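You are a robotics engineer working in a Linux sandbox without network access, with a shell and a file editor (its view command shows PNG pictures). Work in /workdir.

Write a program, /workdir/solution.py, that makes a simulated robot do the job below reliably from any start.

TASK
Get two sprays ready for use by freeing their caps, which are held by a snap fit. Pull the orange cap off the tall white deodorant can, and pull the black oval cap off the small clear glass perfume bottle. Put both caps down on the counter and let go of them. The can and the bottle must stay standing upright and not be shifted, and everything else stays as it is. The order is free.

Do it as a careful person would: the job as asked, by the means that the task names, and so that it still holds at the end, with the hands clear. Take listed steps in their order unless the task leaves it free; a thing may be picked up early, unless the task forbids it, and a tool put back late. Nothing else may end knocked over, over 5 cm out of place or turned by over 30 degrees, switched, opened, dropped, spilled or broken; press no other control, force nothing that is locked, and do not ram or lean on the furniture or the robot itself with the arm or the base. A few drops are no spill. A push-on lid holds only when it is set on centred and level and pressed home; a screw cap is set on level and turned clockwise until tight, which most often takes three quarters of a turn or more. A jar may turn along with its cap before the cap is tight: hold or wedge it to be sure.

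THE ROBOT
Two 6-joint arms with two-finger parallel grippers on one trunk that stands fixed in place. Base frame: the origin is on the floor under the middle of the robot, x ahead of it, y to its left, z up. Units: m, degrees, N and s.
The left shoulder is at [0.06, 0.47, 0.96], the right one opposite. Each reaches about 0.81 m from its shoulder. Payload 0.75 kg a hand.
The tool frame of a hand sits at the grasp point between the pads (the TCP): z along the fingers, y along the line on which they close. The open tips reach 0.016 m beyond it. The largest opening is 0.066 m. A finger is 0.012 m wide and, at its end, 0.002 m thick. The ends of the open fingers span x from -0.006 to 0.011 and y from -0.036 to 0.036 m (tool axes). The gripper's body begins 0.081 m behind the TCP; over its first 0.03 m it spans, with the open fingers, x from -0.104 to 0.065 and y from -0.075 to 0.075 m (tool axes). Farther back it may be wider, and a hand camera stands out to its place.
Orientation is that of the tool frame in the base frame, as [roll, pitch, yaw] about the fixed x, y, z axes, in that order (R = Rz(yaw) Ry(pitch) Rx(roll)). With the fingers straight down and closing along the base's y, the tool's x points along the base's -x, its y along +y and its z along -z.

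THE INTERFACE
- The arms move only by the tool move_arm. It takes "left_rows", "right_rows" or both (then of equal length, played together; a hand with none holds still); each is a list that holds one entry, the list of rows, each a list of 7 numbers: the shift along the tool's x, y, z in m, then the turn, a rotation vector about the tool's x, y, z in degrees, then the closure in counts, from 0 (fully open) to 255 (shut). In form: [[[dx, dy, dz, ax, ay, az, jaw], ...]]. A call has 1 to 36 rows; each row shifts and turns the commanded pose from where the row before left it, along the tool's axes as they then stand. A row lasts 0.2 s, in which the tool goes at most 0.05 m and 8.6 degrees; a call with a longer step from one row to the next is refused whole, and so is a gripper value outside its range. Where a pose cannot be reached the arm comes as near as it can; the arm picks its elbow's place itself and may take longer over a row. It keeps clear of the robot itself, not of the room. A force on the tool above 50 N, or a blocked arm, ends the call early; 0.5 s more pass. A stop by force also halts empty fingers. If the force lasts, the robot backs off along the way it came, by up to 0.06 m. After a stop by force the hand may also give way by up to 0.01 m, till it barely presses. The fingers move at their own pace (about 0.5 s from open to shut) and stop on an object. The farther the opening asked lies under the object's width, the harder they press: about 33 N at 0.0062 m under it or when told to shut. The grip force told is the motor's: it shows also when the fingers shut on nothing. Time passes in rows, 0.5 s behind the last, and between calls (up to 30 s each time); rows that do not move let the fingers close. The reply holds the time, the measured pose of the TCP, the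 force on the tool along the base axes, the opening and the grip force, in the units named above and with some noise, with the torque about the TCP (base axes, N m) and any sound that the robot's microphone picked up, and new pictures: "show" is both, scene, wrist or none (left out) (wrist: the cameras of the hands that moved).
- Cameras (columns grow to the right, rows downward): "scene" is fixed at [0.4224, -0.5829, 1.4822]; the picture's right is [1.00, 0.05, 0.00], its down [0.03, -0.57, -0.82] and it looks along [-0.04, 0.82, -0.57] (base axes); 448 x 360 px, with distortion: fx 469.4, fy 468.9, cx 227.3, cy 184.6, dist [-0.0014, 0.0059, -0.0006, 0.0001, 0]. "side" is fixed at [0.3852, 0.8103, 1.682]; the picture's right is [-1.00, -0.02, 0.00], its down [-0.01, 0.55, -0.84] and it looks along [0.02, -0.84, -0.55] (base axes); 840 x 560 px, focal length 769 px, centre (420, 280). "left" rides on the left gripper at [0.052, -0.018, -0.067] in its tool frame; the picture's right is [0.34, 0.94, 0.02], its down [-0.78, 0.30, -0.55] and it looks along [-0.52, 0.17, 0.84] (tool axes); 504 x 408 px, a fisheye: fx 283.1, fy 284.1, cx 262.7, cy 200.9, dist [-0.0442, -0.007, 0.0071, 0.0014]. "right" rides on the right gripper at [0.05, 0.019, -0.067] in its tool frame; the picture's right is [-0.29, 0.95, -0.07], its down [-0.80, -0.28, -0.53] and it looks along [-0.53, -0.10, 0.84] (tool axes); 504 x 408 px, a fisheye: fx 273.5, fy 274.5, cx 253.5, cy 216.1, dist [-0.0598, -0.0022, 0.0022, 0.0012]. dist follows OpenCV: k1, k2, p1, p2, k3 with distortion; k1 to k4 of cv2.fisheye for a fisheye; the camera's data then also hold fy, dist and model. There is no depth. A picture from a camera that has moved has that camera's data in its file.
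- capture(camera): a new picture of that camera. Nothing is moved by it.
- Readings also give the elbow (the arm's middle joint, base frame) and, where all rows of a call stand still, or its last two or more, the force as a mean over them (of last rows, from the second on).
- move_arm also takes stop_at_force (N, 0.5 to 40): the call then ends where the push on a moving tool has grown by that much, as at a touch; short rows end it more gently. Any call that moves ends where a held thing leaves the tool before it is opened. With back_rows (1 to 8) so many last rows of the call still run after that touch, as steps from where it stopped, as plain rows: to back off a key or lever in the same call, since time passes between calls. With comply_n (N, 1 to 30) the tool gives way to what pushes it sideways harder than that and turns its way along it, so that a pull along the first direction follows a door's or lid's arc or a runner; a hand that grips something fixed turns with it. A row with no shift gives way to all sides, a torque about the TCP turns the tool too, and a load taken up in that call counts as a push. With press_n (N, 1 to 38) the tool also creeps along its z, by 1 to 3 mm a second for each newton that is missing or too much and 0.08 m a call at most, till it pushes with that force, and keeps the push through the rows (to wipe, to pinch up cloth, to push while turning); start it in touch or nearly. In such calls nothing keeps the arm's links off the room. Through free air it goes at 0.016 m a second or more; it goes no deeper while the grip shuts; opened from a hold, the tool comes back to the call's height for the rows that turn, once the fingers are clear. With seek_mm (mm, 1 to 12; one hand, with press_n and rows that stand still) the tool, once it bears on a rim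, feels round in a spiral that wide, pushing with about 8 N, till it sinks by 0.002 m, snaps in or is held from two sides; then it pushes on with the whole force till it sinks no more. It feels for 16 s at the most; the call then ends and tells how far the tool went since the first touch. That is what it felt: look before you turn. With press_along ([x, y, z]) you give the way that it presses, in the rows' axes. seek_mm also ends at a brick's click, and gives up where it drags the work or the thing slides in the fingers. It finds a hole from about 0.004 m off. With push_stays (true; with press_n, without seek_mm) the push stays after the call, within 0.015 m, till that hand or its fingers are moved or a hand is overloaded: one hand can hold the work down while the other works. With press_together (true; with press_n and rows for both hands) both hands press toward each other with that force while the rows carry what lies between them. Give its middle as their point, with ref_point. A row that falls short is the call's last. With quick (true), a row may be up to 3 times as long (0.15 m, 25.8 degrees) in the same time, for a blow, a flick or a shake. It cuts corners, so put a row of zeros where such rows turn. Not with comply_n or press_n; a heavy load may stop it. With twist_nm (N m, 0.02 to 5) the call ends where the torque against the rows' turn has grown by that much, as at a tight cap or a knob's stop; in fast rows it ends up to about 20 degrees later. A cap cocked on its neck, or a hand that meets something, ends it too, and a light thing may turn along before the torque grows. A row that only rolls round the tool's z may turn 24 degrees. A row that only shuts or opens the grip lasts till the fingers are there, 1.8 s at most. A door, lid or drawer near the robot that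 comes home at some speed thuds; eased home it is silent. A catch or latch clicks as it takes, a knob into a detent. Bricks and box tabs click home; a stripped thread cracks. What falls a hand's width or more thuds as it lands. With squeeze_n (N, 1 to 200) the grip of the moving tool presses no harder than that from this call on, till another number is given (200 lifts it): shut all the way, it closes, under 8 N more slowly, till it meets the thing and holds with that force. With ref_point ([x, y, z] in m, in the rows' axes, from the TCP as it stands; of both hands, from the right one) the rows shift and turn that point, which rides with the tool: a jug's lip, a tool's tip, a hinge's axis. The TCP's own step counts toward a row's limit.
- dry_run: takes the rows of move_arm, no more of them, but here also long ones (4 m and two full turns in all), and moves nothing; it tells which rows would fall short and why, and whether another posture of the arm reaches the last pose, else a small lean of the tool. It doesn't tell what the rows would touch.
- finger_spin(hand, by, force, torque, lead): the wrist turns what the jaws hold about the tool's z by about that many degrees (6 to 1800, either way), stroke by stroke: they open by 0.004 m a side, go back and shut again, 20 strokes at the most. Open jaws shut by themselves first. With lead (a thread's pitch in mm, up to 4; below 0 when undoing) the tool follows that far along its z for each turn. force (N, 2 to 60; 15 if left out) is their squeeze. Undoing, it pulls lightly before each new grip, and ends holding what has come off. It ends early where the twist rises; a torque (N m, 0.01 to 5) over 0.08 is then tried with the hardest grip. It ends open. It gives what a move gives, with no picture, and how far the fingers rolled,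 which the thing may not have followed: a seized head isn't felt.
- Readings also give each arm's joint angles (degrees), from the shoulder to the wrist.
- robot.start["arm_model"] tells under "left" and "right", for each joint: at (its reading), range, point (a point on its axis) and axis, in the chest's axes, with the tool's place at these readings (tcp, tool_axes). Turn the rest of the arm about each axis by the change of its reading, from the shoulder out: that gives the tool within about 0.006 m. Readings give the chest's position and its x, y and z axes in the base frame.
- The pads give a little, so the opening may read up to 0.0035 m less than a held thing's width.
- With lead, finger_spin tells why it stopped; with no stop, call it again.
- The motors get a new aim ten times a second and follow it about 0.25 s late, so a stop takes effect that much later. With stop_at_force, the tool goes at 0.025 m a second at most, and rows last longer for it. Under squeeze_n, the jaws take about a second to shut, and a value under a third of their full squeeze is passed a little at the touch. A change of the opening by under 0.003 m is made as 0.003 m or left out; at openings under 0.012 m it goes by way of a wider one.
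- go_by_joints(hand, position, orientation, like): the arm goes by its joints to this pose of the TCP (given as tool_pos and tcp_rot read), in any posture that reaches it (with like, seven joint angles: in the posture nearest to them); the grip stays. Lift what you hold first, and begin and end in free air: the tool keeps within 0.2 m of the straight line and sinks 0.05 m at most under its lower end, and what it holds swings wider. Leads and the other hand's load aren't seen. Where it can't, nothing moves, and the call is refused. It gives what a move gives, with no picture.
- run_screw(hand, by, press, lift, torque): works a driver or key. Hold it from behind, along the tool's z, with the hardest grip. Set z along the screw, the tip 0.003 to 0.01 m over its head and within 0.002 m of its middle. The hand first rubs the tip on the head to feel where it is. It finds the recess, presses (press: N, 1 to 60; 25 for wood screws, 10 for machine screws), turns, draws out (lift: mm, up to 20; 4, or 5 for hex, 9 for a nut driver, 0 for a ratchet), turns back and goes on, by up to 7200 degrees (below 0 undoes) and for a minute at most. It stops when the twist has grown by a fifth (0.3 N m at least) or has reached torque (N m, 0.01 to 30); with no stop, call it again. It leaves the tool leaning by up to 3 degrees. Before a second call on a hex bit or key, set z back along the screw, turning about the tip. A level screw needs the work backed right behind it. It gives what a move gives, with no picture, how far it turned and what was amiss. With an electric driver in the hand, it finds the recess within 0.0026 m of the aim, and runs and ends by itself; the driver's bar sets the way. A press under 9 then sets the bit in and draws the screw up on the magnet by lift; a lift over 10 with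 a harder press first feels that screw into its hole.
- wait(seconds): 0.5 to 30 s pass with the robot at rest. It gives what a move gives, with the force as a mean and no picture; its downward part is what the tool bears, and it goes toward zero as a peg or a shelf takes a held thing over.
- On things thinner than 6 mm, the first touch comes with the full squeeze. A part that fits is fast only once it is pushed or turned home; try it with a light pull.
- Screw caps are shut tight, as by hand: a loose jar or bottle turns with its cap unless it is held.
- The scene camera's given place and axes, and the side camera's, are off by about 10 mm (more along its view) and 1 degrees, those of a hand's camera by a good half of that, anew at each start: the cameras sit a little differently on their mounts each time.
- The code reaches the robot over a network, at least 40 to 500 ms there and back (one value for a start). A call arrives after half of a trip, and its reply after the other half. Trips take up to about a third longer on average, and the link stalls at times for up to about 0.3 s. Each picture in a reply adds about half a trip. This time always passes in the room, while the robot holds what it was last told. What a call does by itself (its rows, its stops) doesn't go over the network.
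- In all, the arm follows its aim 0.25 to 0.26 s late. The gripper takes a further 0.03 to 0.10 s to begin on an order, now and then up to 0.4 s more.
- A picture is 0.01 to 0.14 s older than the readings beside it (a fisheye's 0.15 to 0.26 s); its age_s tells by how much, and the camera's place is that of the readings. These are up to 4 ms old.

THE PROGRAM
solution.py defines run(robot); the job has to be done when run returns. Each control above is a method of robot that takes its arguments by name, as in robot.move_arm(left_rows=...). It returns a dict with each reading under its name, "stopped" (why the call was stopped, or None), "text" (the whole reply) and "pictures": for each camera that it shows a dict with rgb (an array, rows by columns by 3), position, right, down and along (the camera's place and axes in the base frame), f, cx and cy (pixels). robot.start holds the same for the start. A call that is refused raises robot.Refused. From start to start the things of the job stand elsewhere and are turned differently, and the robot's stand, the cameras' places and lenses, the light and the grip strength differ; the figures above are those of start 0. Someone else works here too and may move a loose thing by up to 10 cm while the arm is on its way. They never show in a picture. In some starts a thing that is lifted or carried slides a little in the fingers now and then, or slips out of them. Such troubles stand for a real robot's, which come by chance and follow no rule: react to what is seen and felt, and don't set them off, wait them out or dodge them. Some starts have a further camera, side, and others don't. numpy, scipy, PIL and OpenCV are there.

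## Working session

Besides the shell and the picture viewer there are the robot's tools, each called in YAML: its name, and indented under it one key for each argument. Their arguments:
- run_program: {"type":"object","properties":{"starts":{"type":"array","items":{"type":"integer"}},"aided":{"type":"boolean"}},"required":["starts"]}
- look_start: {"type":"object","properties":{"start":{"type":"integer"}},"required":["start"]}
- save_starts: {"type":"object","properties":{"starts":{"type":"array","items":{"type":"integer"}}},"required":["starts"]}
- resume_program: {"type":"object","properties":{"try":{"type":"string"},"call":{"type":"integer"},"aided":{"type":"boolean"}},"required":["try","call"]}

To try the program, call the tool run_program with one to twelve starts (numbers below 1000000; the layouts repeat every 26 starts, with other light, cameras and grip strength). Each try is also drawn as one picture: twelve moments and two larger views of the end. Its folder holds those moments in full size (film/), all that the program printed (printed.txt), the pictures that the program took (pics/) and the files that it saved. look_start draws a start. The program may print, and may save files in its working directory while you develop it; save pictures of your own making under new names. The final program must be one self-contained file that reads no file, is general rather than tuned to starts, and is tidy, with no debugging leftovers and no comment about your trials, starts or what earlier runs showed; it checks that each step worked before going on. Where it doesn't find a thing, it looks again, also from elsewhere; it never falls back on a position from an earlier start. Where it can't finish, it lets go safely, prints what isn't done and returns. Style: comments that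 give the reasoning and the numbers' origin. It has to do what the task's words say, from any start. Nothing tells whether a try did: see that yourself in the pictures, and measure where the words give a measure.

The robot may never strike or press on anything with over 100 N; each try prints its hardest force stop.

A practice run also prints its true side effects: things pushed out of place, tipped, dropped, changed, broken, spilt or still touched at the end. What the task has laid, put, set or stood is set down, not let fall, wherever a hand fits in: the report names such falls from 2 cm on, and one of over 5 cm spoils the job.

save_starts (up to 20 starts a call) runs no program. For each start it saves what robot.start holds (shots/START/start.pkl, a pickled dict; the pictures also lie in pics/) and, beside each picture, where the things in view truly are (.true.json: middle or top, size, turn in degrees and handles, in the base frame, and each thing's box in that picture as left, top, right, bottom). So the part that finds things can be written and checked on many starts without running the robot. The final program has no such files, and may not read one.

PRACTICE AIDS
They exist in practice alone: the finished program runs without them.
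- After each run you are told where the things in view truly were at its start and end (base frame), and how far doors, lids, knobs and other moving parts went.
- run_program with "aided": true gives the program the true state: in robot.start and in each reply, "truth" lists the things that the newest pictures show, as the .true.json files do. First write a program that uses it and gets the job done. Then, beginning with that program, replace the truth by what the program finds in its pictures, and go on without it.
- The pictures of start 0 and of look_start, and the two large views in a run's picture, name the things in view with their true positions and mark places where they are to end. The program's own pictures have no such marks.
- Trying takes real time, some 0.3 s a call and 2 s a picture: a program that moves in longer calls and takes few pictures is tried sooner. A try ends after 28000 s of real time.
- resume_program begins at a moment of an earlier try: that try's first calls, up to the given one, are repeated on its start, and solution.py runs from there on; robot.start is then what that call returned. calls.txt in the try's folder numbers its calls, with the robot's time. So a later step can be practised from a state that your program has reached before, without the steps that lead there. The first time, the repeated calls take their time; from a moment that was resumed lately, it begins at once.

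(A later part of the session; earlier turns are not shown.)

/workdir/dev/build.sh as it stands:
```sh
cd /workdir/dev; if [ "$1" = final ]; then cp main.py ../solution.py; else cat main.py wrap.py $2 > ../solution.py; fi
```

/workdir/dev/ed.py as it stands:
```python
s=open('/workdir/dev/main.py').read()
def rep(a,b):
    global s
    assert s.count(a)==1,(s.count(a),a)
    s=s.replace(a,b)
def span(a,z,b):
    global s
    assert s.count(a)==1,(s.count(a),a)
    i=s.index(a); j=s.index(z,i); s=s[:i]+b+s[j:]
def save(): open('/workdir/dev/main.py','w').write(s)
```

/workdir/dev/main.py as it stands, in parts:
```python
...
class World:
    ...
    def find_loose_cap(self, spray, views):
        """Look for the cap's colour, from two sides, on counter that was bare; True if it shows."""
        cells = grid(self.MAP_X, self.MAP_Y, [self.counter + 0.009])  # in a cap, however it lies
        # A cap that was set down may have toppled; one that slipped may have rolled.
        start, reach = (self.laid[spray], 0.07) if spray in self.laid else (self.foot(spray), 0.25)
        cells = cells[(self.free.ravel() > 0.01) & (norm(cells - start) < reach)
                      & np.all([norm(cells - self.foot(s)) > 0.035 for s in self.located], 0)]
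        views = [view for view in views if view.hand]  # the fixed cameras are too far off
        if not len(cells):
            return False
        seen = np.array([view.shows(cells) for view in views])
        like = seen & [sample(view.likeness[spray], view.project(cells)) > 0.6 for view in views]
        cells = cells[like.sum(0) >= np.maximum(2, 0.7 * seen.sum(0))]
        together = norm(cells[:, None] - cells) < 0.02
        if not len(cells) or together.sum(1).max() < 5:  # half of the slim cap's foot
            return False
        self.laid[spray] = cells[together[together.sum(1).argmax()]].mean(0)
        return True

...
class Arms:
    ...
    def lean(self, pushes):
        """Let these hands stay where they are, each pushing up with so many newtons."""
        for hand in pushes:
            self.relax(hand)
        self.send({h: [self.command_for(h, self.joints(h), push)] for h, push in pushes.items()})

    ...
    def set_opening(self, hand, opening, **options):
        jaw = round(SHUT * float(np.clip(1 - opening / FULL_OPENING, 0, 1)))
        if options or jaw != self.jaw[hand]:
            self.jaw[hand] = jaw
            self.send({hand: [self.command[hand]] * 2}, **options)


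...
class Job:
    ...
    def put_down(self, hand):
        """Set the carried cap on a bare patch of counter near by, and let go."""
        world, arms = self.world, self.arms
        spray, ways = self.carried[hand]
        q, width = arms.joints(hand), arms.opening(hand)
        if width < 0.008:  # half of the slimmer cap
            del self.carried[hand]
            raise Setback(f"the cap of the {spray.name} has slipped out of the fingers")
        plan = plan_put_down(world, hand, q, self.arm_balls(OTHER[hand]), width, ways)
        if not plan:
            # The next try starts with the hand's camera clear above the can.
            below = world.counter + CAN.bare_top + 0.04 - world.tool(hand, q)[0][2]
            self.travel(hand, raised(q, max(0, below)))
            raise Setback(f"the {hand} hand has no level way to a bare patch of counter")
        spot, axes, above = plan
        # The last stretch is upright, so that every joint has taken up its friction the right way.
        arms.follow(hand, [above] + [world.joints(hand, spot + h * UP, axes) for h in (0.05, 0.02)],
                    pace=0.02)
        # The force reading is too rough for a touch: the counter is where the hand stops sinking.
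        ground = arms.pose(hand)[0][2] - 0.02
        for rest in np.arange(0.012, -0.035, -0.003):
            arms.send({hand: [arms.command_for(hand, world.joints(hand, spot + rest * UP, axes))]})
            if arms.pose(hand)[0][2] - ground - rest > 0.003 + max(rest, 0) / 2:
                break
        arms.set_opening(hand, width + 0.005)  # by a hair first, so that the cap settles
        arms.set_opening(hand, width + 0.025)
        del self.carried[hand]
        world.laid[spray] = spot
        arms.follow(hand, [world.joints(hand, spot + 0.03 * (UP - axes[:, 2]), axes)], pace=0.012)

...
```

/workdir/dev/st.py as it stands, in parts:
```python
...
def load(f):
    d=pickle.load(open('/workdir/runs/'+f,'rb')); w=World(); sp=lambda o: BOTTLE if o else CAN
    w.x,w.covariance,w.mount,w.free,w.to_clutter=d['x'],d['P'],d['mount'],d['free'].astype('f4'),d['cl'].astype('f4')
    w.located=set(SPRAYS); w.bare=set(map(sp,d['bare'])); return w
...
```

```bash
cd /workdir/dev; python3 - <<'E'
from ed import *
rep("""        # A cap that was set down may have toppled; one that slipped may have rolled.
        start, reach = (self.laid[spray], 0.07) if""","""        # A cap that was laid on its side may have rolled; one that slipped, farther.
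        start, reach = (self.laid[spray], 0.15) if""")
rep("""        arms.set_opening(hand, width + 0.005)  # by a hair""","""        arms.lean({hand: 0})  # else the hand would sink on as it opens
        arms.set_opening(hand, width + 0.005)  # by a hair""")
save()
E
sh build.sh dev
```

```text
(no output)
```

run_program:
  starts: [3028,3029,3030,3031,3032,3033,3034,3035,3036,3037,3038,3039]

```text
start 3028: the program ran to its end; ended at 218 s after 117 calls; force stops 0; side effects: none; picture: runs/052_start3028/film.png
truly, at the start (base frame, m): deodorant can middle [0.484, 0.258, 0.962], turned -142.0 degrees; small perfume bottle middle [0.428, -0.111, 0.898], turned -83.0 degrees; deodorant cap middle [0.484, 0.258, 1.064], turned -142.0 degrees; black perfume cap middle [0.428, -0.111, 0.945], turned -83.0 degrees; nail brush middle [0.591, 0.267, 0.884], turned -26.0 degrees
truly, at the end (base frame, m): deodorant can middle [0.484, 0.258, 0.962], turned -142.0 degrees; small perfume bottle middle [0.429, -0.112, 0.898], turned -82.0 degrees; deodorant cap middle [0.484, 0.258, 1.064], turned -142.0 degrees; small perfume button middle [0.429, -0.112, 0.937], slid to -0.0 (shut 0.0, open 0.003); black perfume cap middle [0.47, -0.017, 0.89], turned -82.0 degrees; hairbrush middle [0.602, -0.09, 0.887], turned -126.0 degrees; nail brush middle [0.591, 0.267, 0.884], turned -26.0 degrees
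truly, parts that move: left vanity cupboard door turns from 0 (shut) to 108 (open) degrees: 0 at the start, 0 to 0 on the way, 0 at the end; top vanity drawer slides from 0 (shut) to 575 (open) mm: 0 at the start, 0 to 0 on the way, 0 at the end; toothbrush button slides from 0 (shut) to 2 (open) mm: -0 at the start, -0 to -0 on the way, -0 at the end; small perfume button slides from 0 (shut) to 3 (open) mm: -0 at the start, -0 to -0 on the way, -0 at the end
Setback: the two hands cannot both get at the deodorant can where it stands.
Setback: the two hands cannot both get at the deodorant can where it stands.
Setback: the two hands cannot both get at the deodorant can where it stands.
Setback: the two hands cannot both get at the deodorant can where it stands.
Setback: the two hands cannot both get at the deodorant can where it stands.
Not done: the cap is still on the deodorant can.

start 3029: the program ran to its end; ended at 259 s after 130 calls; force stops 0; side effects: none; picture: runs/052_start3029/film.png
truly, at the start (base frame, m): deodorant can middle [0.386, -0.021, 0.947], turned -89.0 degrees; small perfume bottle middle [0.458, -0.171, 0.883], turned -84.0 degrees; deodorant cap middle [0.386, -0.021, 1.049], turned -89.0 degrees; black perfume cap middle [0.458, -0.171, 0.93], turned -84.0 degrees; hairbrush middle [0.6, -0.108, 0.872], turned -140.0 degrees; yellow sponge middle [0.605, -0.35, 0.865]
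truly, at the end (base frame, m): deodorant can middle [0.385, -0.02, 0.947], turned -88.0 degrees; small perfume bottle middle [0.462, -0.172, 0.883], turned -83.0 degrees; deodorant button middle [0.385, -0.02, 1.05], slid to -0.0 (shut 0.0, open 0.003); small perfume button middle [0.462, -0.172, 0.922], slid to -0.0 (shut 0.0, open 0.003); deodorant cap middle [0.389, -0.238, 0.87], turned -98.0 degrees; hairbrush middle [0.6, -0.108, 0.872], turned -140.0 degrees; black perfume cap middle [0.592, -0.064, 0.861], turned 155.0 degrees
truly, parts that move: toothbrush button slides from 0 (shut) to 2 (open) mm: -0 at the start, -0 to -0 on the way, -0 at the end; left vanity cupboard door turns from 0 (shut) to 108 (open) degrees: 0 at the start, 0 to 0 on the way, 0 at the end; top vanity drawer slides from 0 (shut) to 575 (open) mm: 0 at the start, 0 to 0 on the way, 0 at the end; mirror light button slides from 0 (shut) to 3 (open) mm: -0 at the start, -0 to -0 on the way, -0 at the end; dryer switch slides from 0 (shut) to 16 (open) mm: -0 at the start, -0 to -0 on the way, -0 at the end; small perfume button slides from 0 (shut) to 3 (open) mm: -0 at the start, -0 to -0 on the way, -0 at the end; deodorant button slides from 0 (shut) to 3 (open) mm: -0 at the start, -0 to -0 on the way, -0 at the end

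start 3030: the program ran to its end; ended at 423 s after 227 calls; force stops 0; side effects: none; picture: runs/052_start3030/film.png
truly, at the start (base frame, m): deodorant can middle [0.524, 0.12, 0.951], turned 163.0 degrees; small perfume bottle middle [0.477, -0.178, 0.887], turned -85.0 degrees; black perfume cap middle [0.477, -0.178, 0.934], turned -85.0 degrees; deodorant cap middle [0.524, 0.12, 1.053], turned 163.0 degrees
truly, at the end (base frame, m): deodorant can middle [0.527, 0.119, 0.951], turned 163.0 degrees; small perfume bottle middle [0.479, -0.177, 0.887], turned -84.0 degrees; deodorant button middle [0.527, 0.119, 1.054], slid to -0.0 (shut 0.0, open 0.003); small perfume button middle [0.479, -0.177, 0.926], slid to -0.0 (shut 0.0, open 0.003); deodorant cap middle [0.535, 0.232, 0.874], turned 176.0 degrees; black perfume cap middle [0.428, -0.081, 0.865], turned -144.0 degrees
truly, parts that move: top vanity drawer slides from 0 (shut) to 575 (open) mm: 0 at the start, 0 to 0 on the way, 0 at the end; left vanity cupboard door turns from 0 (shut) to 108 (open) degrees: 0 at the start, 0 to 0 on the way, 0 at the end; toothbrush button slides from 0 (shut) to 2 (open) mm: -0 at the start, -0 to -0 on the way, -0 at the end; mirror light button slides from 0 (shut) to 3 (open) mm: -0 at the start, -0 to -0 on the way, -0 at the end; small perfume button slides from 0 (shut) to 3 (open) mm: -0 at the start, -0 to -0 on the way, -0 at the end; dryer switch slides from 0 (shut) to 16 (open) mm: -0 at the start, -0 to -0 on the way, -0 at the end; second vanity drawer slides from 0 (shut) to 575 (open) mm: 0 at the start, 0 to 0 on the way, 0 at the end; third vanity drawer slides from 0 (shut) to 575 (open) mm: 0 at the start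, 0 to 0 on the way, 0 at the end
Setback: the cap of the deodorant can has not popped; the fingers slid by 0.010 m.
Setback: the cap of the deodorant can has not popped; the fingers slid by 0.014 m.

start 3031: the program ran to its end; ended at 264 s after 134 calls; force stops 0; side effects: none; picture: runs/052_start3031/film.png
truly, at the start (base frame, m): deodorant can middle [0.432, -0.012, 0.951], turned -176.0 degrees; small perfume bottle middle [0.434, -0.094, 0.887], turned -85.0 degrees; deodorant cap middle [0.432, -0.012, 1.053], turned -176.0 degrees; black perfume cap middle [0.434, -0.094, 0.934], turned -85.0 degrees; hairbrush middle [0.579, -0.012, 0.876], turned -51.0 degrees
truly, at the end (base frame, m): deodorant can middle [0.43, -0.011, 0.951], turned -177.0 degrees; small perfume bottle middle [0.434, -0.091, 0.887], turned -85.0 degrees; deodorant button middle [0.431, -0.011, 1.054], slid to -0.0 (shut 0.0, open 0.003); deodorant cap middle [0.394, -0.241, 0.874], turned -174.0 degrees; small perfume button middle [0.434, -0.091, 0.926], slid to -0.0 (shut 0.0, open 0.003); black perfume cap middle [0.476, -0.192, 0.879], turned -85.0 degrees; nail brush middle [0.579, 0.23, 0.873], turned -91.0 degrees; yellow sponge middle [0.612, -0.238, 0.869]
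truly, parts that move: mirror light button slides from 0 (shut) to 3 (open) mm: -0 at the start, -0 to -0 on the way, -0 at the end; left vanity cupboard door turns from 0 (shut) to 108 (open) degrees: 0 at the start, 0 to 0 on the way, 0 at the end; toothbrush button slides from 0 (shut) to 2 (open) mm: -0 at the start, -0 to -0 on the way, -0 at the end; make-up mirror head turns from 0 (shut) to 45 (open) degrees: 0 at the start, 0 to 0 on the way, 0 at the end; small perfume button slides from 0 (shut) to 3 (open) mm: -0 at the start, -0 to -0 on the way, -0 at the end; top vanity drawer slides from 0 (shut) to 575 (open) mm: 0 at the start, 0 to 0 on the way, 0 at the end; deodorant button slides from 0 (shut) to 3 (open) mm: -0 at the start, -0 to -0 on the way, -0 at the end

start 3032: the program ran to its end; ended at 258 s after 130 calls; force stops 0; side effects: none; picture: runs/052_start3032/film.png
truly, at the start (base frame, m): deodorant can middle [0.389, 0.108, 0.961], turned 67.0 degrees; small perfume bottle middle [0.511, -0.193, 0.898], turned -87.0 degrees; deodorant cap middle [0.389, 0.108, 1.063], turned 67.0 degrees; black perfume cap middle [0.511, -0.193, 0.945], turned -87.0 degrees
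truly, at the end (base frame, m): deodorant can middle [0.39, 0.108, 0.961], turned 66.0 degrees; small perfume bottle middle [0.512, -0.195, 0.898], turned -86.0 degrees; deodorant button middle [0.39, 0.108, 1.064], slid to -0.0 (shut 0.0, open 0.003); small perfume button middle [0.512, -0.195, 0.936], slid to -0.0 (shut 0.0, open 0.003); deodorant cap middle [0.48, 0.224, 0.884], turned 64.0 degrees; black perfume cap middle [0.462, -0.141, 0.876], turned -125.0 degrees
truly, parts that move: top vanity drawer slides from 0 (shut) to 575 (open) mm: 0 at the start, 0 to 0 on the way, 0 at the end; toothbrush button slides from 0 (shut) to 2 (open) mm: -0 at the start, -0 to -0 on the way, -0 at the end; left vanity cupboard door turns from 0 (shut) to 108 (open) degrees: 0 at the start, 0 to 0 on the way, 0 at the end; small perfume button slides from 0 (shut) to 3 (open) mm: -0 at the start, -0 to -0 on the way, -0 at the end; second vanity drawer slides from 0 (shut) to 575 (open) mm: 0 at the start, 0 to 0 on the way, 0 at the end; third vanity drawer slides from 0 (shut) to 575 (open) mm: 0 at the start, 0 to 0 on the way, 0 at the end; deodorant button slides from 0 (shut) to 3 (open) mm: -0 at the start, -0 to -0 on the way, -0 at the end

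start 3033: the program ran to its end; ended at 265 s after 138 calls; force stops 0; side effects: none; picture: runs/052_start3033/film.png
truly, at the start (base frame, m): deodorant can middle [0.462, 0.112, 0.954], turned 71.0 degrees; small perfume bottle middle [0.517, -0.19, 0.89], turned -86.0 degrees; deodorant cap middle [0.462, 0.112, 1.056], turned 71.0 degrees; black perfume cap middle [0.517, -0.19, 0.937], turned -86.0 degrees
truly, at the end (base frame, m): deodorant can middle [0.463, 0.11, 0.954], turned 72.0 degrees; small perfume bottle middle [0.517, -0.191, 0.89], turned -85.0 degrees; deodorant button middle [0.463, 0.11, 1.057], slid to -0.0 (shut 0.0, open 0.003); small perfume button middle [0.517, -0.191, 0.929], slid to -0.0 (shut 0.0, open 0.003); black perfume cap middle [0.516, -0.099, 0.868], turned -152.0 degrees; deodorant cap middle [0.515, 0.238, 0.877], turned 63.0 degrees
truly, parts that move: top vanity drawer slides from 0 (shut) to 575 (open) mm: 0 at the start, 0 to 0 on the way, 0 at the end; toothbrush button slides from 0 (shut) to 2 (open) mm: -0 at the start, -0 to -0 on the way, -0 at the end; mirror light button slides from 0 (shut) to 3 (open) mm: -0 at the start, -0 to -0 on the way, -0 at the end; left vanity cupboard door turns from 0 (shut) to 108 (open) degrees: 0 at the start, 0 to 0 on the way, 0 at the end; small perfume button slides from 0 (shut) to 3 (open) mm: -0 at the start, -0 to -0 on the way, -0 at the end; second vanity drawer slides from 0 (shut) to 575 (open) mm: 0 at the start, 0 to 0 on the way, 0 at the end; dryer switch slides from 0 (shut) to 16 (open) mm: -0 at the start, -0 to -0 on the way, -0 at the end; deodorant button slides from 0 (shut) to 3 (open) mm: -0 at the start, -0 to -0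 on the way, -0 at the end

start 3034: the program ran to its end; ended at 248 s after 128 calls; force stops 0; side effects: none; picture: runs/052_start3034/film.png
truly, at the start (base frame, m): deodorant can middle [0.495, -0.021, 0.962], turned -60.0 degrees; small perfume bottle middle [0.505, -0.087, 0.898], turned -103.0 degrees; deodorant cap middle [0.495, -0.021, 1.064], turned -60.0 degrees; black perfume cap middle [0.505, -0.087, 0.945], turned -103.0 degrees
truly, at the end (base frame, m): deodorant can middle [0.492, -0.019, 0.962], turned -60.0 degrees; small perfume bottle middle [0.511, -0.089, 0.898], turned -100.0 degrees; deodorant button middle [0.492, -0.019, 1.065], slid to -0.0 (shut 0.0, open 0.003); deodorant cap middle [0.451, -0.204, 0.885], turned -62.0 degrees; small perfume button middle [0.511, -0.089, 0.937], slid to -0.0 (shut 0.0, open 0.003); black perfume cap middle [0.553, -0.183, 0.89], turned -103.0 degrees
truly, parts that move: toothbrush button slides from 0 (shut) to 2 (open) mm: -0 at the start, -0 to -0 on the way, -0 at the end; left vanity cupboard door turns from 0 (shut) to 108 (open) degrees: 0 at the start, 0 to 0 on the way, 0 at the end; top vanity drawer slides from 0 (shut) to 575 (open) mm: 0 at the start, 0 to 0 on the way, 0 at the end; mirror light button slides from 0 (shut) to 3 (open) mm: -0 at the start, -0 to -0 on the way, -0 at the end; small perfume button slides from 0 (shut) to 3 (open) mm: -0 at the start, -0 to -0 on the way, -0 at the end; deodorant button slides from 0 (shut) to 3 (open) mm: -0 at the start, -0 to -0 on the way, -0 at the end

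start 3035: the program ran to its end; ended at 284 s after 134 calls; force stops 0; side effects: none; picture: runs/052_start3035/film.png
truly, at the start (base frame, m): deodorant can middle [0.375, 0.106, 0.96], turned -56.0 degrees; small perfume bottle middle [0.426, -0.23, 0.896], turned -84.0 degrees; deodorant cap middle [0.375, 0.106, 1.062], turned -56.0 degrees; black perfume cap middle [0.426, -0.23, 0.943], turned -84.0 degrees
truly, at the end (base frame, m): deodorant can middle [0.375, 0.106, 0.96], turned -56.0 degrees; small perfume bottle middle [0.426, -0.23, 0.896], turned -84.0 degrees; deodorant button middle [0.375, 0.106, 1.063], slid to -0.0 (shut 0.0, open 0.003); small perfume button middle [0.426, -0.23, 0.935], slid to -0.0 (shut 0.0, open 0.003); black perfume cap middle [0.375, -0.17, 0.874], turned 72.0 degrees; deodorant cap middle [0.459, 0.022, 0.883], turned -55.0 degrees; hairbrush middle [0.619, -0.172, 0.885], turned -98.0 degrees; yellow sponge middle [0.609, -0.375, 0.878]
truly, parts that move: mirror light button slides from 0 (shut) to 3 (open) mm: -0 at the start, -0 to -0 on the way, -0 at the end; left vanity cupboard door turns from 0 (shut) to 108 (open) degrees: 0 at the start, 0 to 0 on the way, 0 at the end; top vanity drawer slides from 0 (shut) to 575 (open) mm: 0 at the start, 0 to 0 on the way, 0 at the end; small perfume button slides from 0 (shut) to 3 (open) mm: -0 at the start, -0 to -0 on the way, -0 at the end; dryer switch slides from 0 (shut) to 16 (open) mm: -0 at the start, -0 to -0 on the way, -0 at the end; second vanity drawer slides from 0 (shut) to 575 (open) mm: 0 at the start, 0 to 0 on the way, 0 at the end; deodorant button slides from 0 (shut) to 3 (open) mm: -0 at the start, -0 to -0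 on the way, -0 at the end

start 3036: the program ran to its end; ended at 282 s after 134 calls; force stops 0; side effects: none; picture: runs/052_start3036/film.png
truly, at the start (base frame, m): deodorant can middle [0.455, -0.097, 0.959], turned 72.0 degrees; small perfume bottle middle [0.468, -0.177, 0.896], turned -85.0 degrees; deodorant cap middle [0.455, -0.097, 1.062], turned 72.0 degrees; black perfume cap middle [0.468, -0.177, 0.943], turned -85.0 degrees
truly, at the end (base frame, m): deodorant can middle [0.459, -0.094, 0.96], turned 74.0 degrees; small perfume bottle middle [0.469, -0.177, 0.896], turned -85.0 degrees; deodorant button middle [0.459, -0.094, 1.063], slid to -0.0 (shut 0.0, open 0.003); small perfume button middle [0.469, -0.177, 0.934], slid to -0.0 (shut 0.0, open 0.003); deodorant cap middle [0.411, -0.253, 0.882], turned 64.0 degrees
truly, parts that move: toothbrush button slides from 0 (shut) to 2 (open) mm: -0 at the start, -0 to -0 on the way, -0 at the end; left vanity cupboard door turns from 0 (shut) to 108 (open) degrees: 0 at the start, 0 to 0 on the way, 0 at the end; top vanity drawer slides from 0 (shut) to 575 (open) mm: 0 at the start, 0 to 0 on the way, 0 at the end; small perfume button slides from 0 (shut) to 3 (open) mm: -0 at the start, -0 to -0 on the way, -0 at the end; deodorant button slides from 0 (shut) to 3 (open) mm: -0 at the start, -0 to -0 on the way, -0 at the end
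Setback: the left hand has no level way to a bare patch of counter.
Setback: the left arm was stopped in row 13 (left hand): the held thing left the tool; the commanded pose is now the measured one.
Setback: the cap of the perfume bottle has slipped out of the fingers.

start 3037: the program ran to its end; ended at 229 s after 123 calls; force stops 0; side effects: none; picture: runs/052_start3037/film.png
truly, at the start (base frame, m): deodorant can middle [0.466, 0.114, 0.95], turned -36.0 degrees; small perfume bottle middle [0.461, -0.148, 0.886], turned -84.0 degrees; black perfume cap middle [0.461, -0.148, 0.933], turned -84.0 degrees; deodorant cap middle [0.466, 0.114, 1.052], turned -36.0 degrees
truly, at the end (base frame, m): deodorant can middle [0.467, 0.114, 0.95], turned -36.0 degrees; small perfume bottle middle [0.463, -0.151, 0.886], turned -83.0 degrees; deodorant button middle [0.467, 0.114, 1.053], slid to -0.0 (shut 0.0, open 0.003); small perfume button middle [0.463, -0.151, 0.925], slid to -0.0 (shut 0.0, open 0.003); deodorant cap middle [0.47, 0.237, 0.873], turned -28.0 degrees; black perfume cap middle [0.497, -0.064, 0.878], turned -58.0 degrees; nail brush middle [0.619, 0.194, 0.872], turned -39.0 degrees
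truly, parts that move: left vanity cupboard door turns from 0 (shut) to 108 (open) degrees: 0 at the start, 0 to 0 on the way, 0 at the end; top vanity drawer slides from 0 (shut) to 575 (open) mm: 0 at the start, 0 to 0 on the way, 0 at the end; toothbrush button slides from 0 (shut) to 2 (open) mm: -0 at the start, -0 to -0 on the way, -0 at the end; dryer switch slides from 0 (shut) to 16 (open) mm: -0 at the start, -0 to -0 on the way, -0 at the end; second vanity drawer slides from 0 (shut) to 575 (open) mm: 0 at the start, 0 to 0 on the way, 0 at the end; small perfume button slides from 0 (shut) to 3 (open) mm: -0 at the start, -0 to -0 on the way, -0 at the end; deodorant button slides from 0 (shut) to 3 (open) mm: -0 at the start, -0 to -0 on the way, -0 at the end

start 3038: the program ran to its end; ended at 246 s after 124 calls; force stops 0; side effects: none; picture: runs/052_start3038/film.png
truly, at the start (base frame, m): deodorant can middle [0.402, 0.022, 0.954], turned 134.0 degrees; small perfume bottle middle [0.432, -0.162, 0.891], turned -85.0 degrees; deodorant cap middle [0.402, 0.022, 1.056], turned 134.0 degrees; black perfume cap middle [0.432, -0.162, 0.938], turned -85.0 degrees; nail brush middle [0.616, 0.11, 0.876], turned -63.0 degrees; hairbrush middle [0.61, -0.126, 0.879], turned -86.0 degrees; yellow sponge middle [0.604, -0.328, 0.873]
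truly, at the end (base frame, m): deodorant can middle [0.402, 0.021, 0.954], turned 134.0 degrees; small perfume bottle middle [0.434, -0.163, 0.891], turned -84.0 degrees; deodorant button middle [0.402, 0.021, 1.057], slid to -0.0 (shut 0.0, open 0.003); small perfume button middle [0.434, -0.163, 0.929], slid to -0.0 (shut 0.0, open 0.003); black perfume cap middle [0.362, -0.134, 0.882], turned -74.0 degrees; deodorant cap middle [0.487, 0.158, 0.877], turned 134.0 degrees; yellow sponge middle [0.604, -0.328, 0.873]
truly, parts that move: left vanity cupboard door turns from 0 (shut) to 108 (open) degrees: 0 at the start, 0 to 0 on the way, 0 at the end; toothbrush button slides from 0 (shut) to 2 (open) mm: -0 at the start, -0 to -0 on the way, -0 at the end; small perfume button slides from 0 (shut) to 3 (open) mm: -0 at the start, -0 to -0 on the way, -0 at the end; top vanity drawer slides from 0 (shut) to 575 (open) mm: 0 at the start, 0 to 0 on the way, 0 at the end; second vanity drawer slides from 0 (shut) to 575 (open) mm: 0 at the start, 0 to 0 on the way, 0 at the end; third vanity drawer slides from 0 (shut) to 575 (open) mm: 0 at the start, 0 to 0 on the way, 0 at the end; deodorant button slides from 0 (shut) to 3 (open) mm: -0 at the start, -0 to -0 on the way, -0 at the end

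start 3039: the program ran to its end; ended at 252 s after 121 calls; force stops 0; side effects: none; picture: runs/052_start3039/film.png
truly, at the start (base frame, m): deodorant can middle [0.528, 0.152, 0.952], turned 49.0 degrees; small perfume bottle middle [0.491, -0.118, 0.888], turned -110.0 degrees; deodorant cap middle [0.528, 0.152, 1.054], turned 49.0 degrees; black perfume cap middle [0.491, -0.118, 0.935], turned -110.0 degrees
truly, at the end (base frame, m): deodorant can middle [0.529, 0.155, 0.952], turned 50.0 degrees; small perfume bottle middle [0.492, -0.117, 0.888], turned -110.0 degrees; deodorant button middle [0.529, 0.155, 1.055], slid to -0.0 (shut 0.0, open 0.003); deodorant cap middle [0.474, 0.249, 0.875], turned 49.0 degrees; small perfume button middle [0.492, -0.117, 0.927], slid to -0.0 (shut 0.0, open 0.003); black perfume cap middle [0.558, -0.201, 0.88], turned -110.0 degrees
truly, parts that move: left vanity cupboard door turns from 0 (shut) to 108 (open) degrees: 0 at the start, 0 to 0 on the way, 0 at the end; make-up mirror head turns from 0 (shut) to 45 (open) degrees: 0 at the start, 0 to 0 on the way, 0 at the end; small perfume button slides from 0 (shut) to 3 (open) mm: -0 at the start, -0 to -0 on the way, -0 at the end; top vanity drawer slides from 0 (shut) to 575 (open) mm: 0 at the start, 0 to 0 on the way, 0 at the end; dryer switch slides from 0 (shut) to 16 (open) mm: -0 at the start, -0 to -0 on the way, -0 at the end; second vanity drawer slides from 0 (shut) to 575 (open) mm: 0 at the start, 0 to 0 on the way, 0 at the end; deodorant button slides from 0 (shut) to 3 (open) mm: -0 at the start, -0 to -0 on the way, -0 at the end
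```

```bash
cd /workdir; grep -v "cap deod\|cap perf\|stops so far: [0-9]*$" runs/052_start3036/dbg.txt | cut -c1-190 | head -40; python3 - <<'E'
import pickle,numpy as np
L=pickle.load(open('/workdir/runs/052_start3036/log.pkl','rb'))
ks=[k for k,(n,kw,r) in enumerate(L) if r.get('stopped')]
for k in range(ks[0]-6,ks[0]+3):
    n,kw,r=L[k]
    print(k,n,len(kw.get('left_rows',[[]])[0]),r.get('clock'),r.get('left_tool_pos'),r.get('left_tcp_rot'),r.get('left_force'),r.get('left_opening'),r.get('left_grip_force'),r.get('heard'))
E
```

```text
#12 survey [('perfume bottle', array([ 476.7, -176.5,  865.3]), 97), ('deodorant can', array([462.3, -95.9, 865.3]), 0)] mount [1.0, 1.0] off [-0.2 -0.  -0.3 -0.1 -1.5  2.  -0.3 -0.1 -0.3 -0
plan perfume bottle hold right head 0 pitch 38 h 0.027 short 0.004 so 0 w 23.0 | pull left head -126 pitch 0 h 0.085 short 0.01 so 6 w 26.4 gaps 38 4 7 3s
#14 opening left 0.0324 0.0321
#39 opening right 0.037 0.037
#40 slid right [-0.3 -0.1  0.1]
#40 settle right 0.27 [-0.3 -0.1  0.1] [-0.1  0.1 -0.1] q [  17.5   29.5   95.7   62.8   60.9 -117.6] [-12.1, -6.3, 4.2]
#42 took right head 0 pitch 38 h 0.027 short 0.004 so 0 w 23.0 0.0219 21.7 []
#43 opening left 0.0328 0.0329
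#46 opening left 0.0328 0.0329
#47 slid left [ 0.2 -0.5 -2.1]
#48 settle left 0.55 [0.1 0.6 0.5] [ 0.3 -0.1  0.2] q [ -67.4   67.1   36.1  107.    42.2 -113.5] [11.8, -30.3, -9.3]
#51 took left head -124 pitch 0 h 0.085 short 0.01 so 6 w 26.8 0.0257 21.7 []
   !! 55 heard: pop
PULLED perf left r 0.76 pitch 0 ff 18 pop grip 21.2 open 0.0257 0.0257 holder drift [ 0.2 -0.8  0. ]
    pull 52 l [ 0.1 -0.1  0.1] F[-0. -2. -5.] 0.0257 r [0.1 0.  0.1] F[2. 1. 7.] 0.0219
    pull 53 l [ 0.2 -0.3  0.5] F[  6. -17.  -9.] 0.0257 r [ 0.2 -0.1  0.5] F[2. 1. 8.] 0.0219
    pull 54 l [ 0.1 -0.3  0.5] F[-6. 16. -7.] 0.0257 r [ 0.2 -0.1  0.6] F[10.  3. 11.] 0.0219
    pull 55 l [-0.4 -0.6 42. ] F[ 12. -24.  -7.] 0.0257 r [ 0.2 -0.9  0. ] F[11.  2. 12.] 0.0219
    pull 56 l [-0.7 -0.9 42.6] F[  4. -10.  -2.] 0.0257 r [ 0.2 -0.8  0. ] F[2. 2. 7.] 0.0219
  setback in put_down the left hand has no level way to a bare patch of counter
   !! 59 heard: thud, thud | stopped in row 13 (left hand): the held thing left the tool; the commanded pose is now the measured one
  setback in put_down the left arm was stopped in row 13 (left hand): the held thing left the tool; the commanded pose is now the measured one
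  setback in put_down the cap of the perfume bottle has slipped out of the fingers
   !! 60 heard: thud
#60 settle right 0.15 [ 0.1 -0.6  0. ] [-0.2 -0.3  0.2] q [  17.5   29.5   95.6   62.7   60.9 -118.4] [-0.6, 0.9, -6.3]
#61 opening right 0.037 0.0367
loose perfume bottle 2 True [ 649.3 -225.   873.7]
loose perfume bottle 6 True [ 764.2 -236.5  873.7]
#76 survey [('perfume bottle', array([ 472.9, -177.1,  864.7]), 94), ('deodorant can', array([461. , -96. , 864.7]), 0)] mount [1.0, 1.0] off [ 0.2 -0.   0.2 -0.7 -2.2  2.9  0.1  0.  -0.1 -0
plan deodorant can hold left head -103 pitch 18 h 0.07 short 0.006 so 0 w 46.0 | pull right head 42 pitch 64 h 0.192 short 0.009 so 0 w 37.0 gaps 44 54 51 5s
#91 opening left 0.06 0.0599
#92 slid left [-0.6  0.2 -1.9]
#92 settle left 0.64 [-0.6  0.2 -1.9] [ 0.1 -0.  -0.2] q [-40.2  61.6  38.2 -74.   65.   89.4] [-23.2, 20.8, 2.8]
#94 took left head -104 pitch 18 h 0.07 short 0.006 so 0 w 46.0 0.0448 21.9 []
#95 opening right 0.051 0.0508
#96 opening right 0.051 0.0508
#97 slid right [-1.4  0.9  0. ]
#100 settle right 0.30 [-0.3  0.1  0.3] [0.2 0.1 0.1] q [42.9 20.  65.5  0.5 69.8 -4.4] [15.0, 15.3, 5.4]
#103 took right head 43 pitch 64 h 0.192 short 0.009 so 0 w 37.0 0.0362 22.0 []
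   !! 110 heard: pop
53 move_arm 3 105.7 [0.465, -0.1684, 0.9588] [-57.0, 87.1, -84.6] [6.3, -16.7, -9.0] 0.0257 21.7 None
54 move_arm 3 107.1 [0.4649, -0.1684, 0.9588] [-53.8, 87.3, -81.4] [-5.5, 15.5, -7.3] 0.0257 21.8 None
55 move_arm 3 108.5 [0.4644, -0.1687, 1.0003] [-27.3, 83.7, -54.9] [12.5, -24.4, -7.4] 0.0257 21.2 pop
56 move_arm 3 109.9 [0.4641, -0.169, 1.0009] [-27.0, 83.5, -54.7] [4.3, -9.8, -1.8] 0.0257 21.7 None
57 move_arm 3 111.3 [0.4641, -0.169, 1.0009] [-27.0, 83.5, -54.7] [3.9, -10.1, -2.4] 0.0257 21.7 None
58 move_arm 16 121.6 [0.4588, -0.1556, 1.1143] [-33.7, 74.7, -61.3] [0.8, -1.8, 1.5] 0.0254 21.7 None
59 move_arm 28 128.4 [0.4243, -0.0615, 1.1146] [-176.3, 64.1, 163.6] [1.0, -2.7, 1.7] 0.0 18.0 thud, thud
60 move_arm 0 129.8 [0.4244, -0.0615, 1.1146] [-176.3, 64.1, 163.6] [2.1, -2.0, 1.1] 0.0 17.1 thud
61 move_arm 0 131.6 [0.4244, -0.0615, 1.1146] [-176.3, 64.1, 163.6] [1.2, -2.2, 1.3] 0.0 17.8 None
```

View /workdir/runs/052_start3036/film.png

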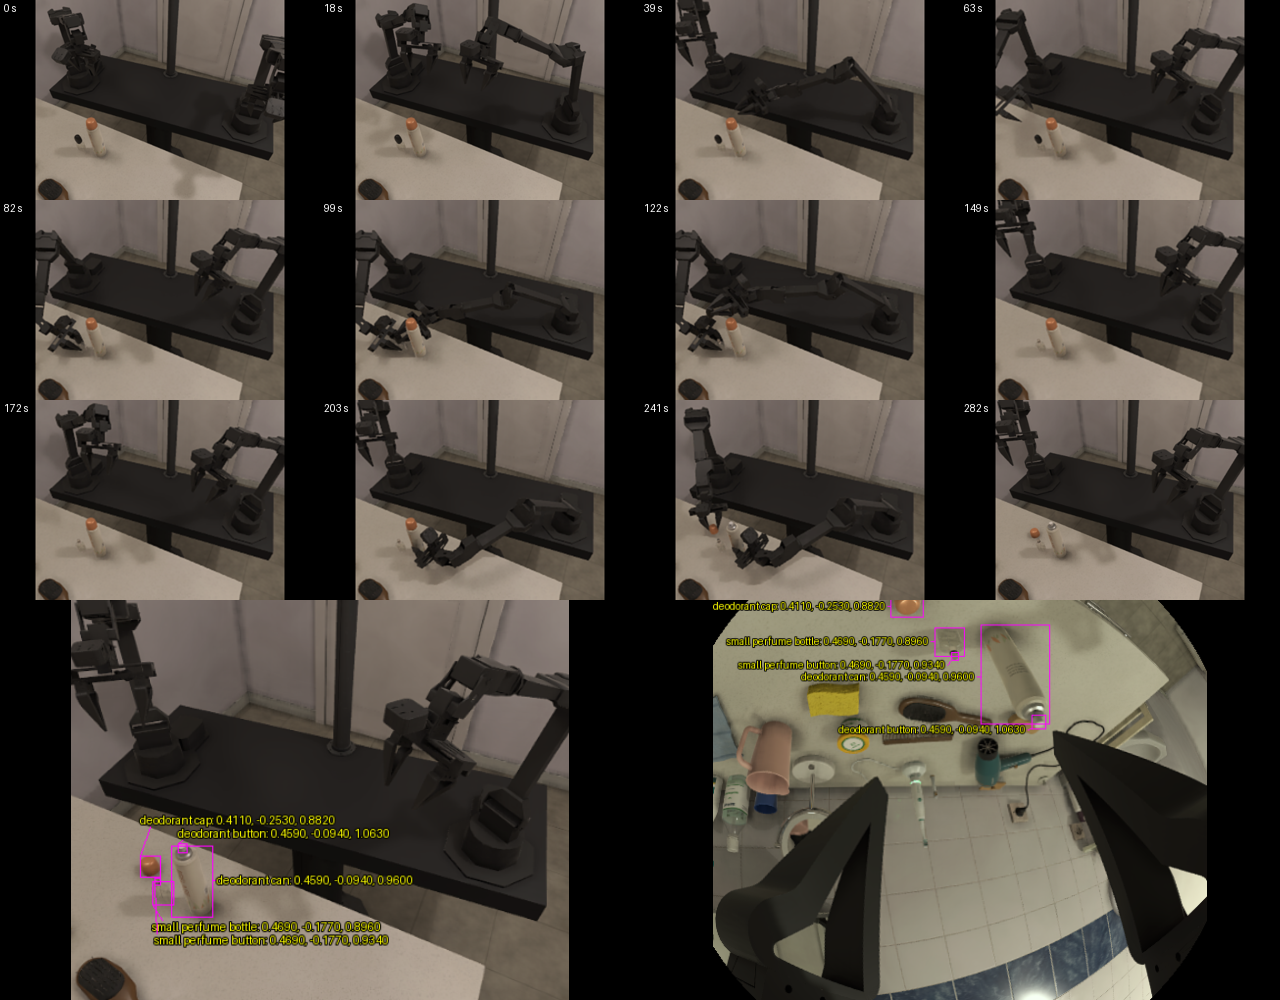

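```bash
cd /workdir; grep "plan deod\|PULLED deod\|    pull\|took" runs/052_start3030/dbg.txt | cut -c1-150 | tail -n +8
```

```text
PULLED deod left r 0.59 pitch 44 ff 18  grip 20.2 open 0.0375 0.0352 holder drift [ 1.9 -1.3 -0.3]
    pull 105 l [0.3 0.1 0.6] F[-12.   8. -15.] 0.0375 r [ 0.1 -0.1  0. ] F[13. 10.  6.] 0.0444
    pull 106 l [ 0.5 -0.1  1.7] F[ -3.   2. -10.] 0.0373 r [ 0.4 -0.1  0.1] F[13. 10.  6.] 0.0444
    pull 107 l [ 0.7 -0.3  2.1] F[ -3.   0. -14.] 0.0373 r [ 0.5 -0.3  0. ] F[20. 16.  9.] 0.0444
    pull 108 l [ 2.5 -2.7 10.1] F[  4.  -2. -13.] 0.0352 r [ 1.8 -1.3 -0.2] F[11. 10. 11.] 0.0446
    pull 109 l [ 2.3 -2.8 10.1] F[-7.  6. -5.] 0.0352 r [ 1.9 -1.3 -0.3] F[-2. -0.  7.] 0.0446
plan deodorant can hold right head 80 pitch 18 h 0.07 short 0.006 so 0 w 46.0 | pull left head -35 pitch 44 h 0.192 short 0.009 so 0 w 37.0 gaps 44 57
#145 took right head 81 pitch 18 h 0.07 short 0.006 so 0 w 46.0 0.0446 20.4 []
#152 took left head -35 pitch 44 h 0.192 short 0.009 so 0 w 37.0 0.0375 20.0 []
PULLED deod left r 0.59 pitch 44 ff 24  grip 16.3 open 0.0375 0.0338 holder drift [ 1.9 -1.8 -0.3]
    pull 153 l [0. 0. 0.] F[ -3.   3. -10.] 0.0375 r [0. 0. 0.] F[-0. -1.  8.] 0.0446
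    pull 154 l [ 0.2 -0.5  2.2] F[ 1. -2. -8.] 0.037 r [ 0.7 -0.8 -0.2] F[12. 10.  6.] 0.0446
    pull 155 l [ 0.9 -1.1  2.9] F[ 5. -4. -7.] 0.0368 r [ 1.  -1.  -0.2] F[12. 11.  7.] 0.0446
    pull 156 l [ 0.7 -2.   4. ] F[  4.  -3. -10.] 0.0366 r [ 1.1 -1.3 -0.2] F[-6. -5. 10.] 0.0446
    pull 157 l [ 0.6 -2.6  9.8] F[ -2.   3. -18.] 0.0352 r [ 1.7 -1.5 -0.2] F[17. 14.  9.] 0.0446
    pull 158 l [ 0.  -2.5 14.5] F[ 9. -8. -9.] 0.034 r [ 1.9 -1.6 -0.2] F[17. 15.  9.] 0.0446
    pull 159 l [-0.5 -3.  14.6] F[ 2.  0. -2.] 0.0338 r [ 1.9 -1.8 -0.3] F[1. 2. 7.] 0.0446
plan deodorant can hold right head 80 pitch 18 h 0.07 short 0.006 so 0 w 46.0 | pull left head -35 pitch 44 h 0.192 short 0.009 so 0 w 37.0 gaps 44 57
#195 took right head 81 pitch 18 h 0.07 short 0.006 so 0 w 46.0 0.0444 20.6 []
#201 took left head -35 pitch 44 h 0.2 short 0.009 so 0 w 37.0 0.0361 20.5 []
PULLED deod left r 0.59 pitch 44 ff 18 pop grip 20.5 open 0.0361 0.034 holder drift [-0.5 -0.3 -0.4]
    pull 202 l [0.1 0.  0. ] F[-6.  6. -9.] 0.0361 r [0.  0.1 0. ] F[15. 14.  6.] 0.0444
    pull 203 l [ 0.3 -0.6  1.8] F[ -4.   4. -14.] 0.0357 r [0.1 0.  0. ] F[22. 18.  7.] 0.0444
    pull 204 l [ 0.9 -1.5  4.1] F[  1.   0. -12.] 0.0352 r [ 0.3 -0.3  0. ] F[-3. -2.  9.] 0.0444
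    pull 205 l [ 2.2 -0.9 20.6] F[ 3. -1. -8.] 0.034 r [-0.2 -0.2 -0.4] F[-3. -1.  8.] 0.0444
    pull 206 l [ 2.  -0.9 20.4] F[ 6. -4.  2.] 0.034 r [-0.5 -0.3 -0.4] F[6. 7. 6.] 0.0444
```

```bash
cd /workdir; ls runs/052_start3036/pics/*.png | sed 's/.*\///' | tr '\n' ' '; cat dev/mont.py; python3 - <<'E'
import pickle,numpy as np,cv2
L=pickle.load(open('/workdir/runs/052_start3036/log.pkl','rb'))
ims=[]
for k,(n,kw,r) in enumerate(L):
    if n=='capture' and 60<k<77:
        for c,p in r['pictures'].items():
            im=np.asarray(p['rgb'],np.uint8); im=cv2.resize(im,(630,510)); cv2.putText(im,f"{k} {c}",(5,20),0,.7,(255,255,0),2); ims.append(im)
print(len(ims))
cv2.imwrite('/workdir/m.png',np.vstack([np.hstack(ims[:3]),np.hstack(ims[3:6])])[...,::-1])
E
```

```text
000_left.png 000_right.png 000_scene.png 000_side.png 006_left.png 007_right.png 011_scene.png 012_right.png 013_left.png 014_side.png 020_left.png 021_right.png 023_left.png 024_right.png 027_left.png 029_left.png 038_left.png 039_right.png 041_left.png 042_right.png 045_right.png 047_right.png 057_left.png 089_left.png 090_right.png 094_scene.png 095_right.png 096_left.png 097_side.png 101_right.png 103_right.png 108_left.png 109_right.png 112_left.png 114_left.png 163_left.png 164_right.png import sys
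from PIL import Image, ImageDraw
import numpy as np
def mont(files,cols=3,out='/workdir/m.png',gamma=1,scale=1):
    ims=[Image.open(f).convert('RGB') if isinstance(f,str) else Image.fromarray(f) for f in files]
    w=max(i.width for i in ims);h=max(i.height for i in ims)
    W=Image.new('RGB',(w*cols,h*((len(ims)+cols-1)//cols)))
    for k,(i,f) in enumerate(zip(ims,files)):
        if gamma!=1: i=Image.fromarray(((np.asarray(i)/255.)**gamma*255).astype('uint8'))
        if isinstance(f,str): ImageDraw.Draw(i).text((3,3),f.split('/')[-1],fill=(255,255,0))
        W.paste(i,(w*(k%cols),h*(k//cols)))
    if scale!=1: W=W.resize((int(W.width*scale),int(W.height*scale)),Image.LANCZOS)
    W.save(out)
if __name__=='__main__': mont(sys.argv[4:],int(sys.argv[1]),gamma=float(sys.argv[2]),scale=float(sys.argv[3]))
6
```

View /workdir/m.png

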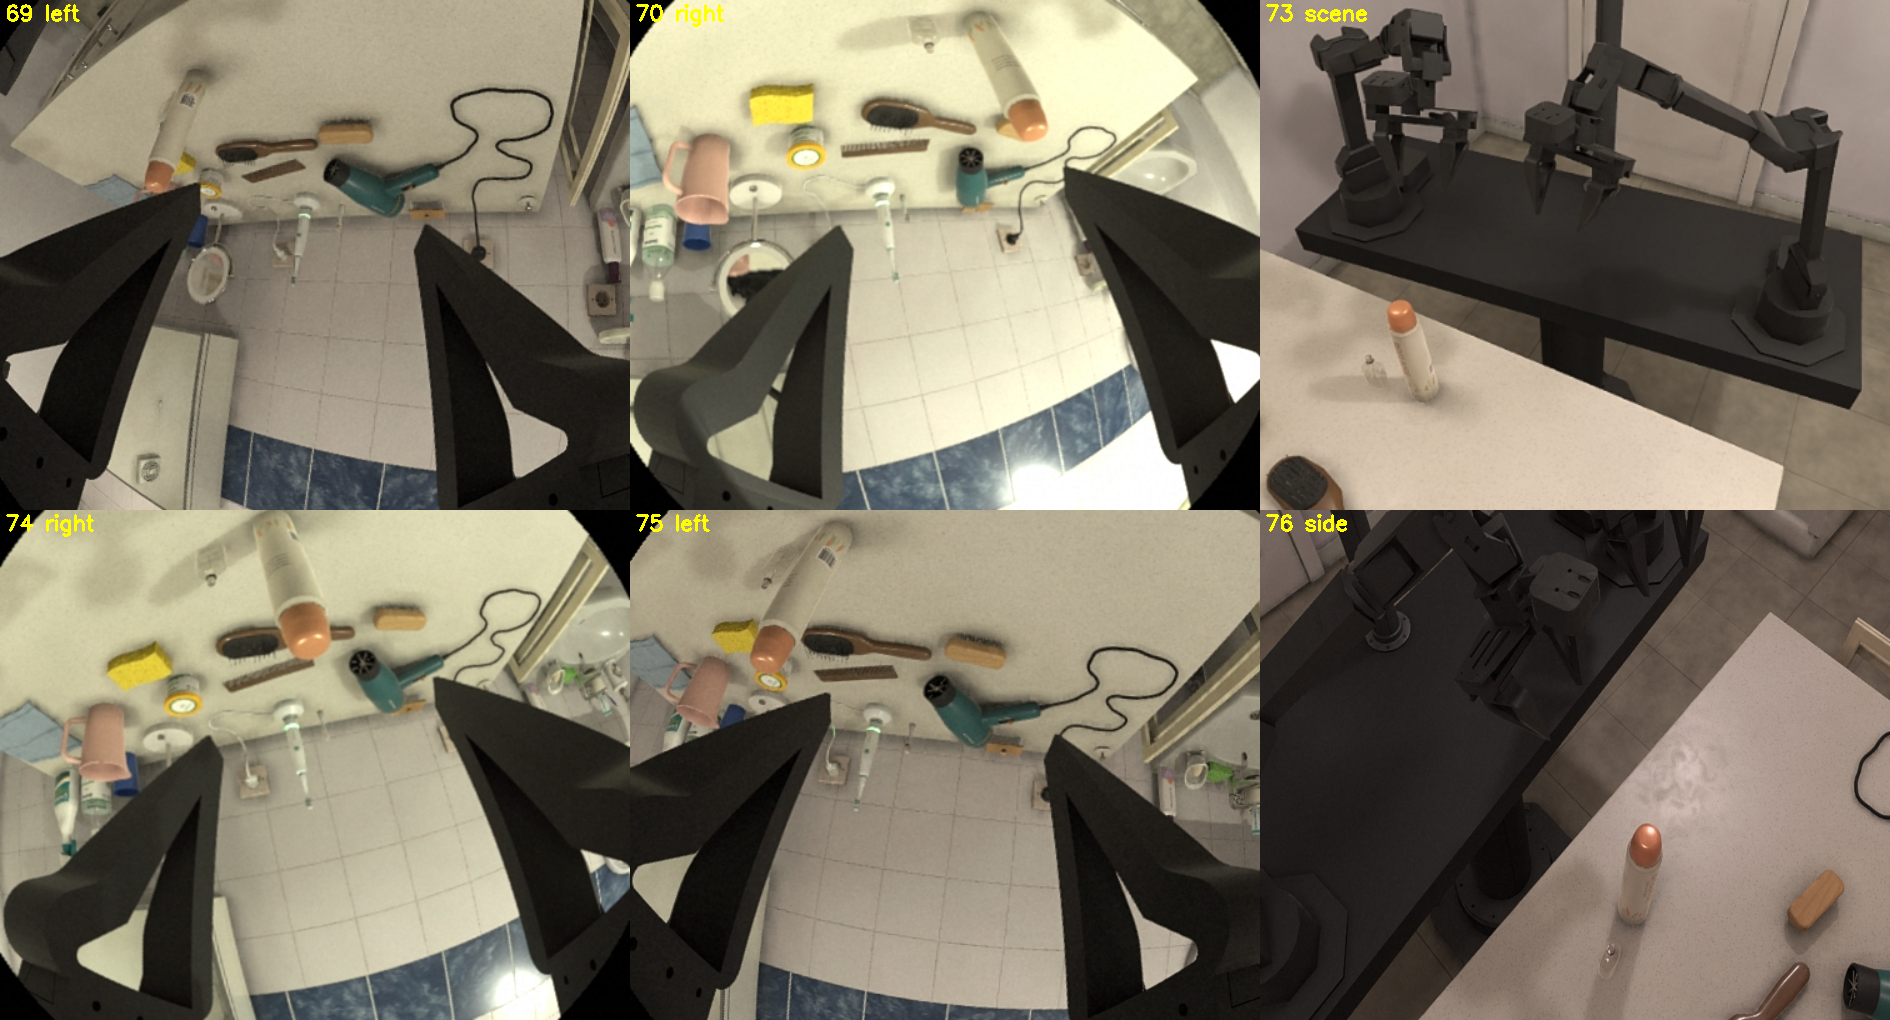

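```bash
cd /workdir; python3 - <<'E'
import pickle,numpy as np
L=pickle.load(open('/workdir/runs/052_start3036/log.pkl','rb'))
r58=L[58][1]['left_rows'][0]; r59=L[59][1]['left_rows'][0]
open('/workdir/solution.py','w').write(f'''
import numpy as np
R58={r58!r}
R59={r59!r}
def run(robot):
    def say(t,r):
        T={{x["name"]:x for x in r.get("truth",[])}}
        c=T.get("black perfume cap",{{}}); d=T.get("deodorant cap",{{}})
        print(t,r["left_tool_pos"],r["left_opening"],r.get("heard"),c.get("centre"),c.get("yaw"),c.get("tilt"),"|",d.get("centre"))
    say("s",robot.start)
    for k in range(0,16,4):
        say(("a",k),robot.move_arm(left_rows=[R58[k:k+4]],show="scene"))
    for k in range(0,18,2):
        say(("b",k),robot.move_arm(left_rows=[R59[k:k+2]],show="scene"))
''')
E
```

```text
(no output)
```

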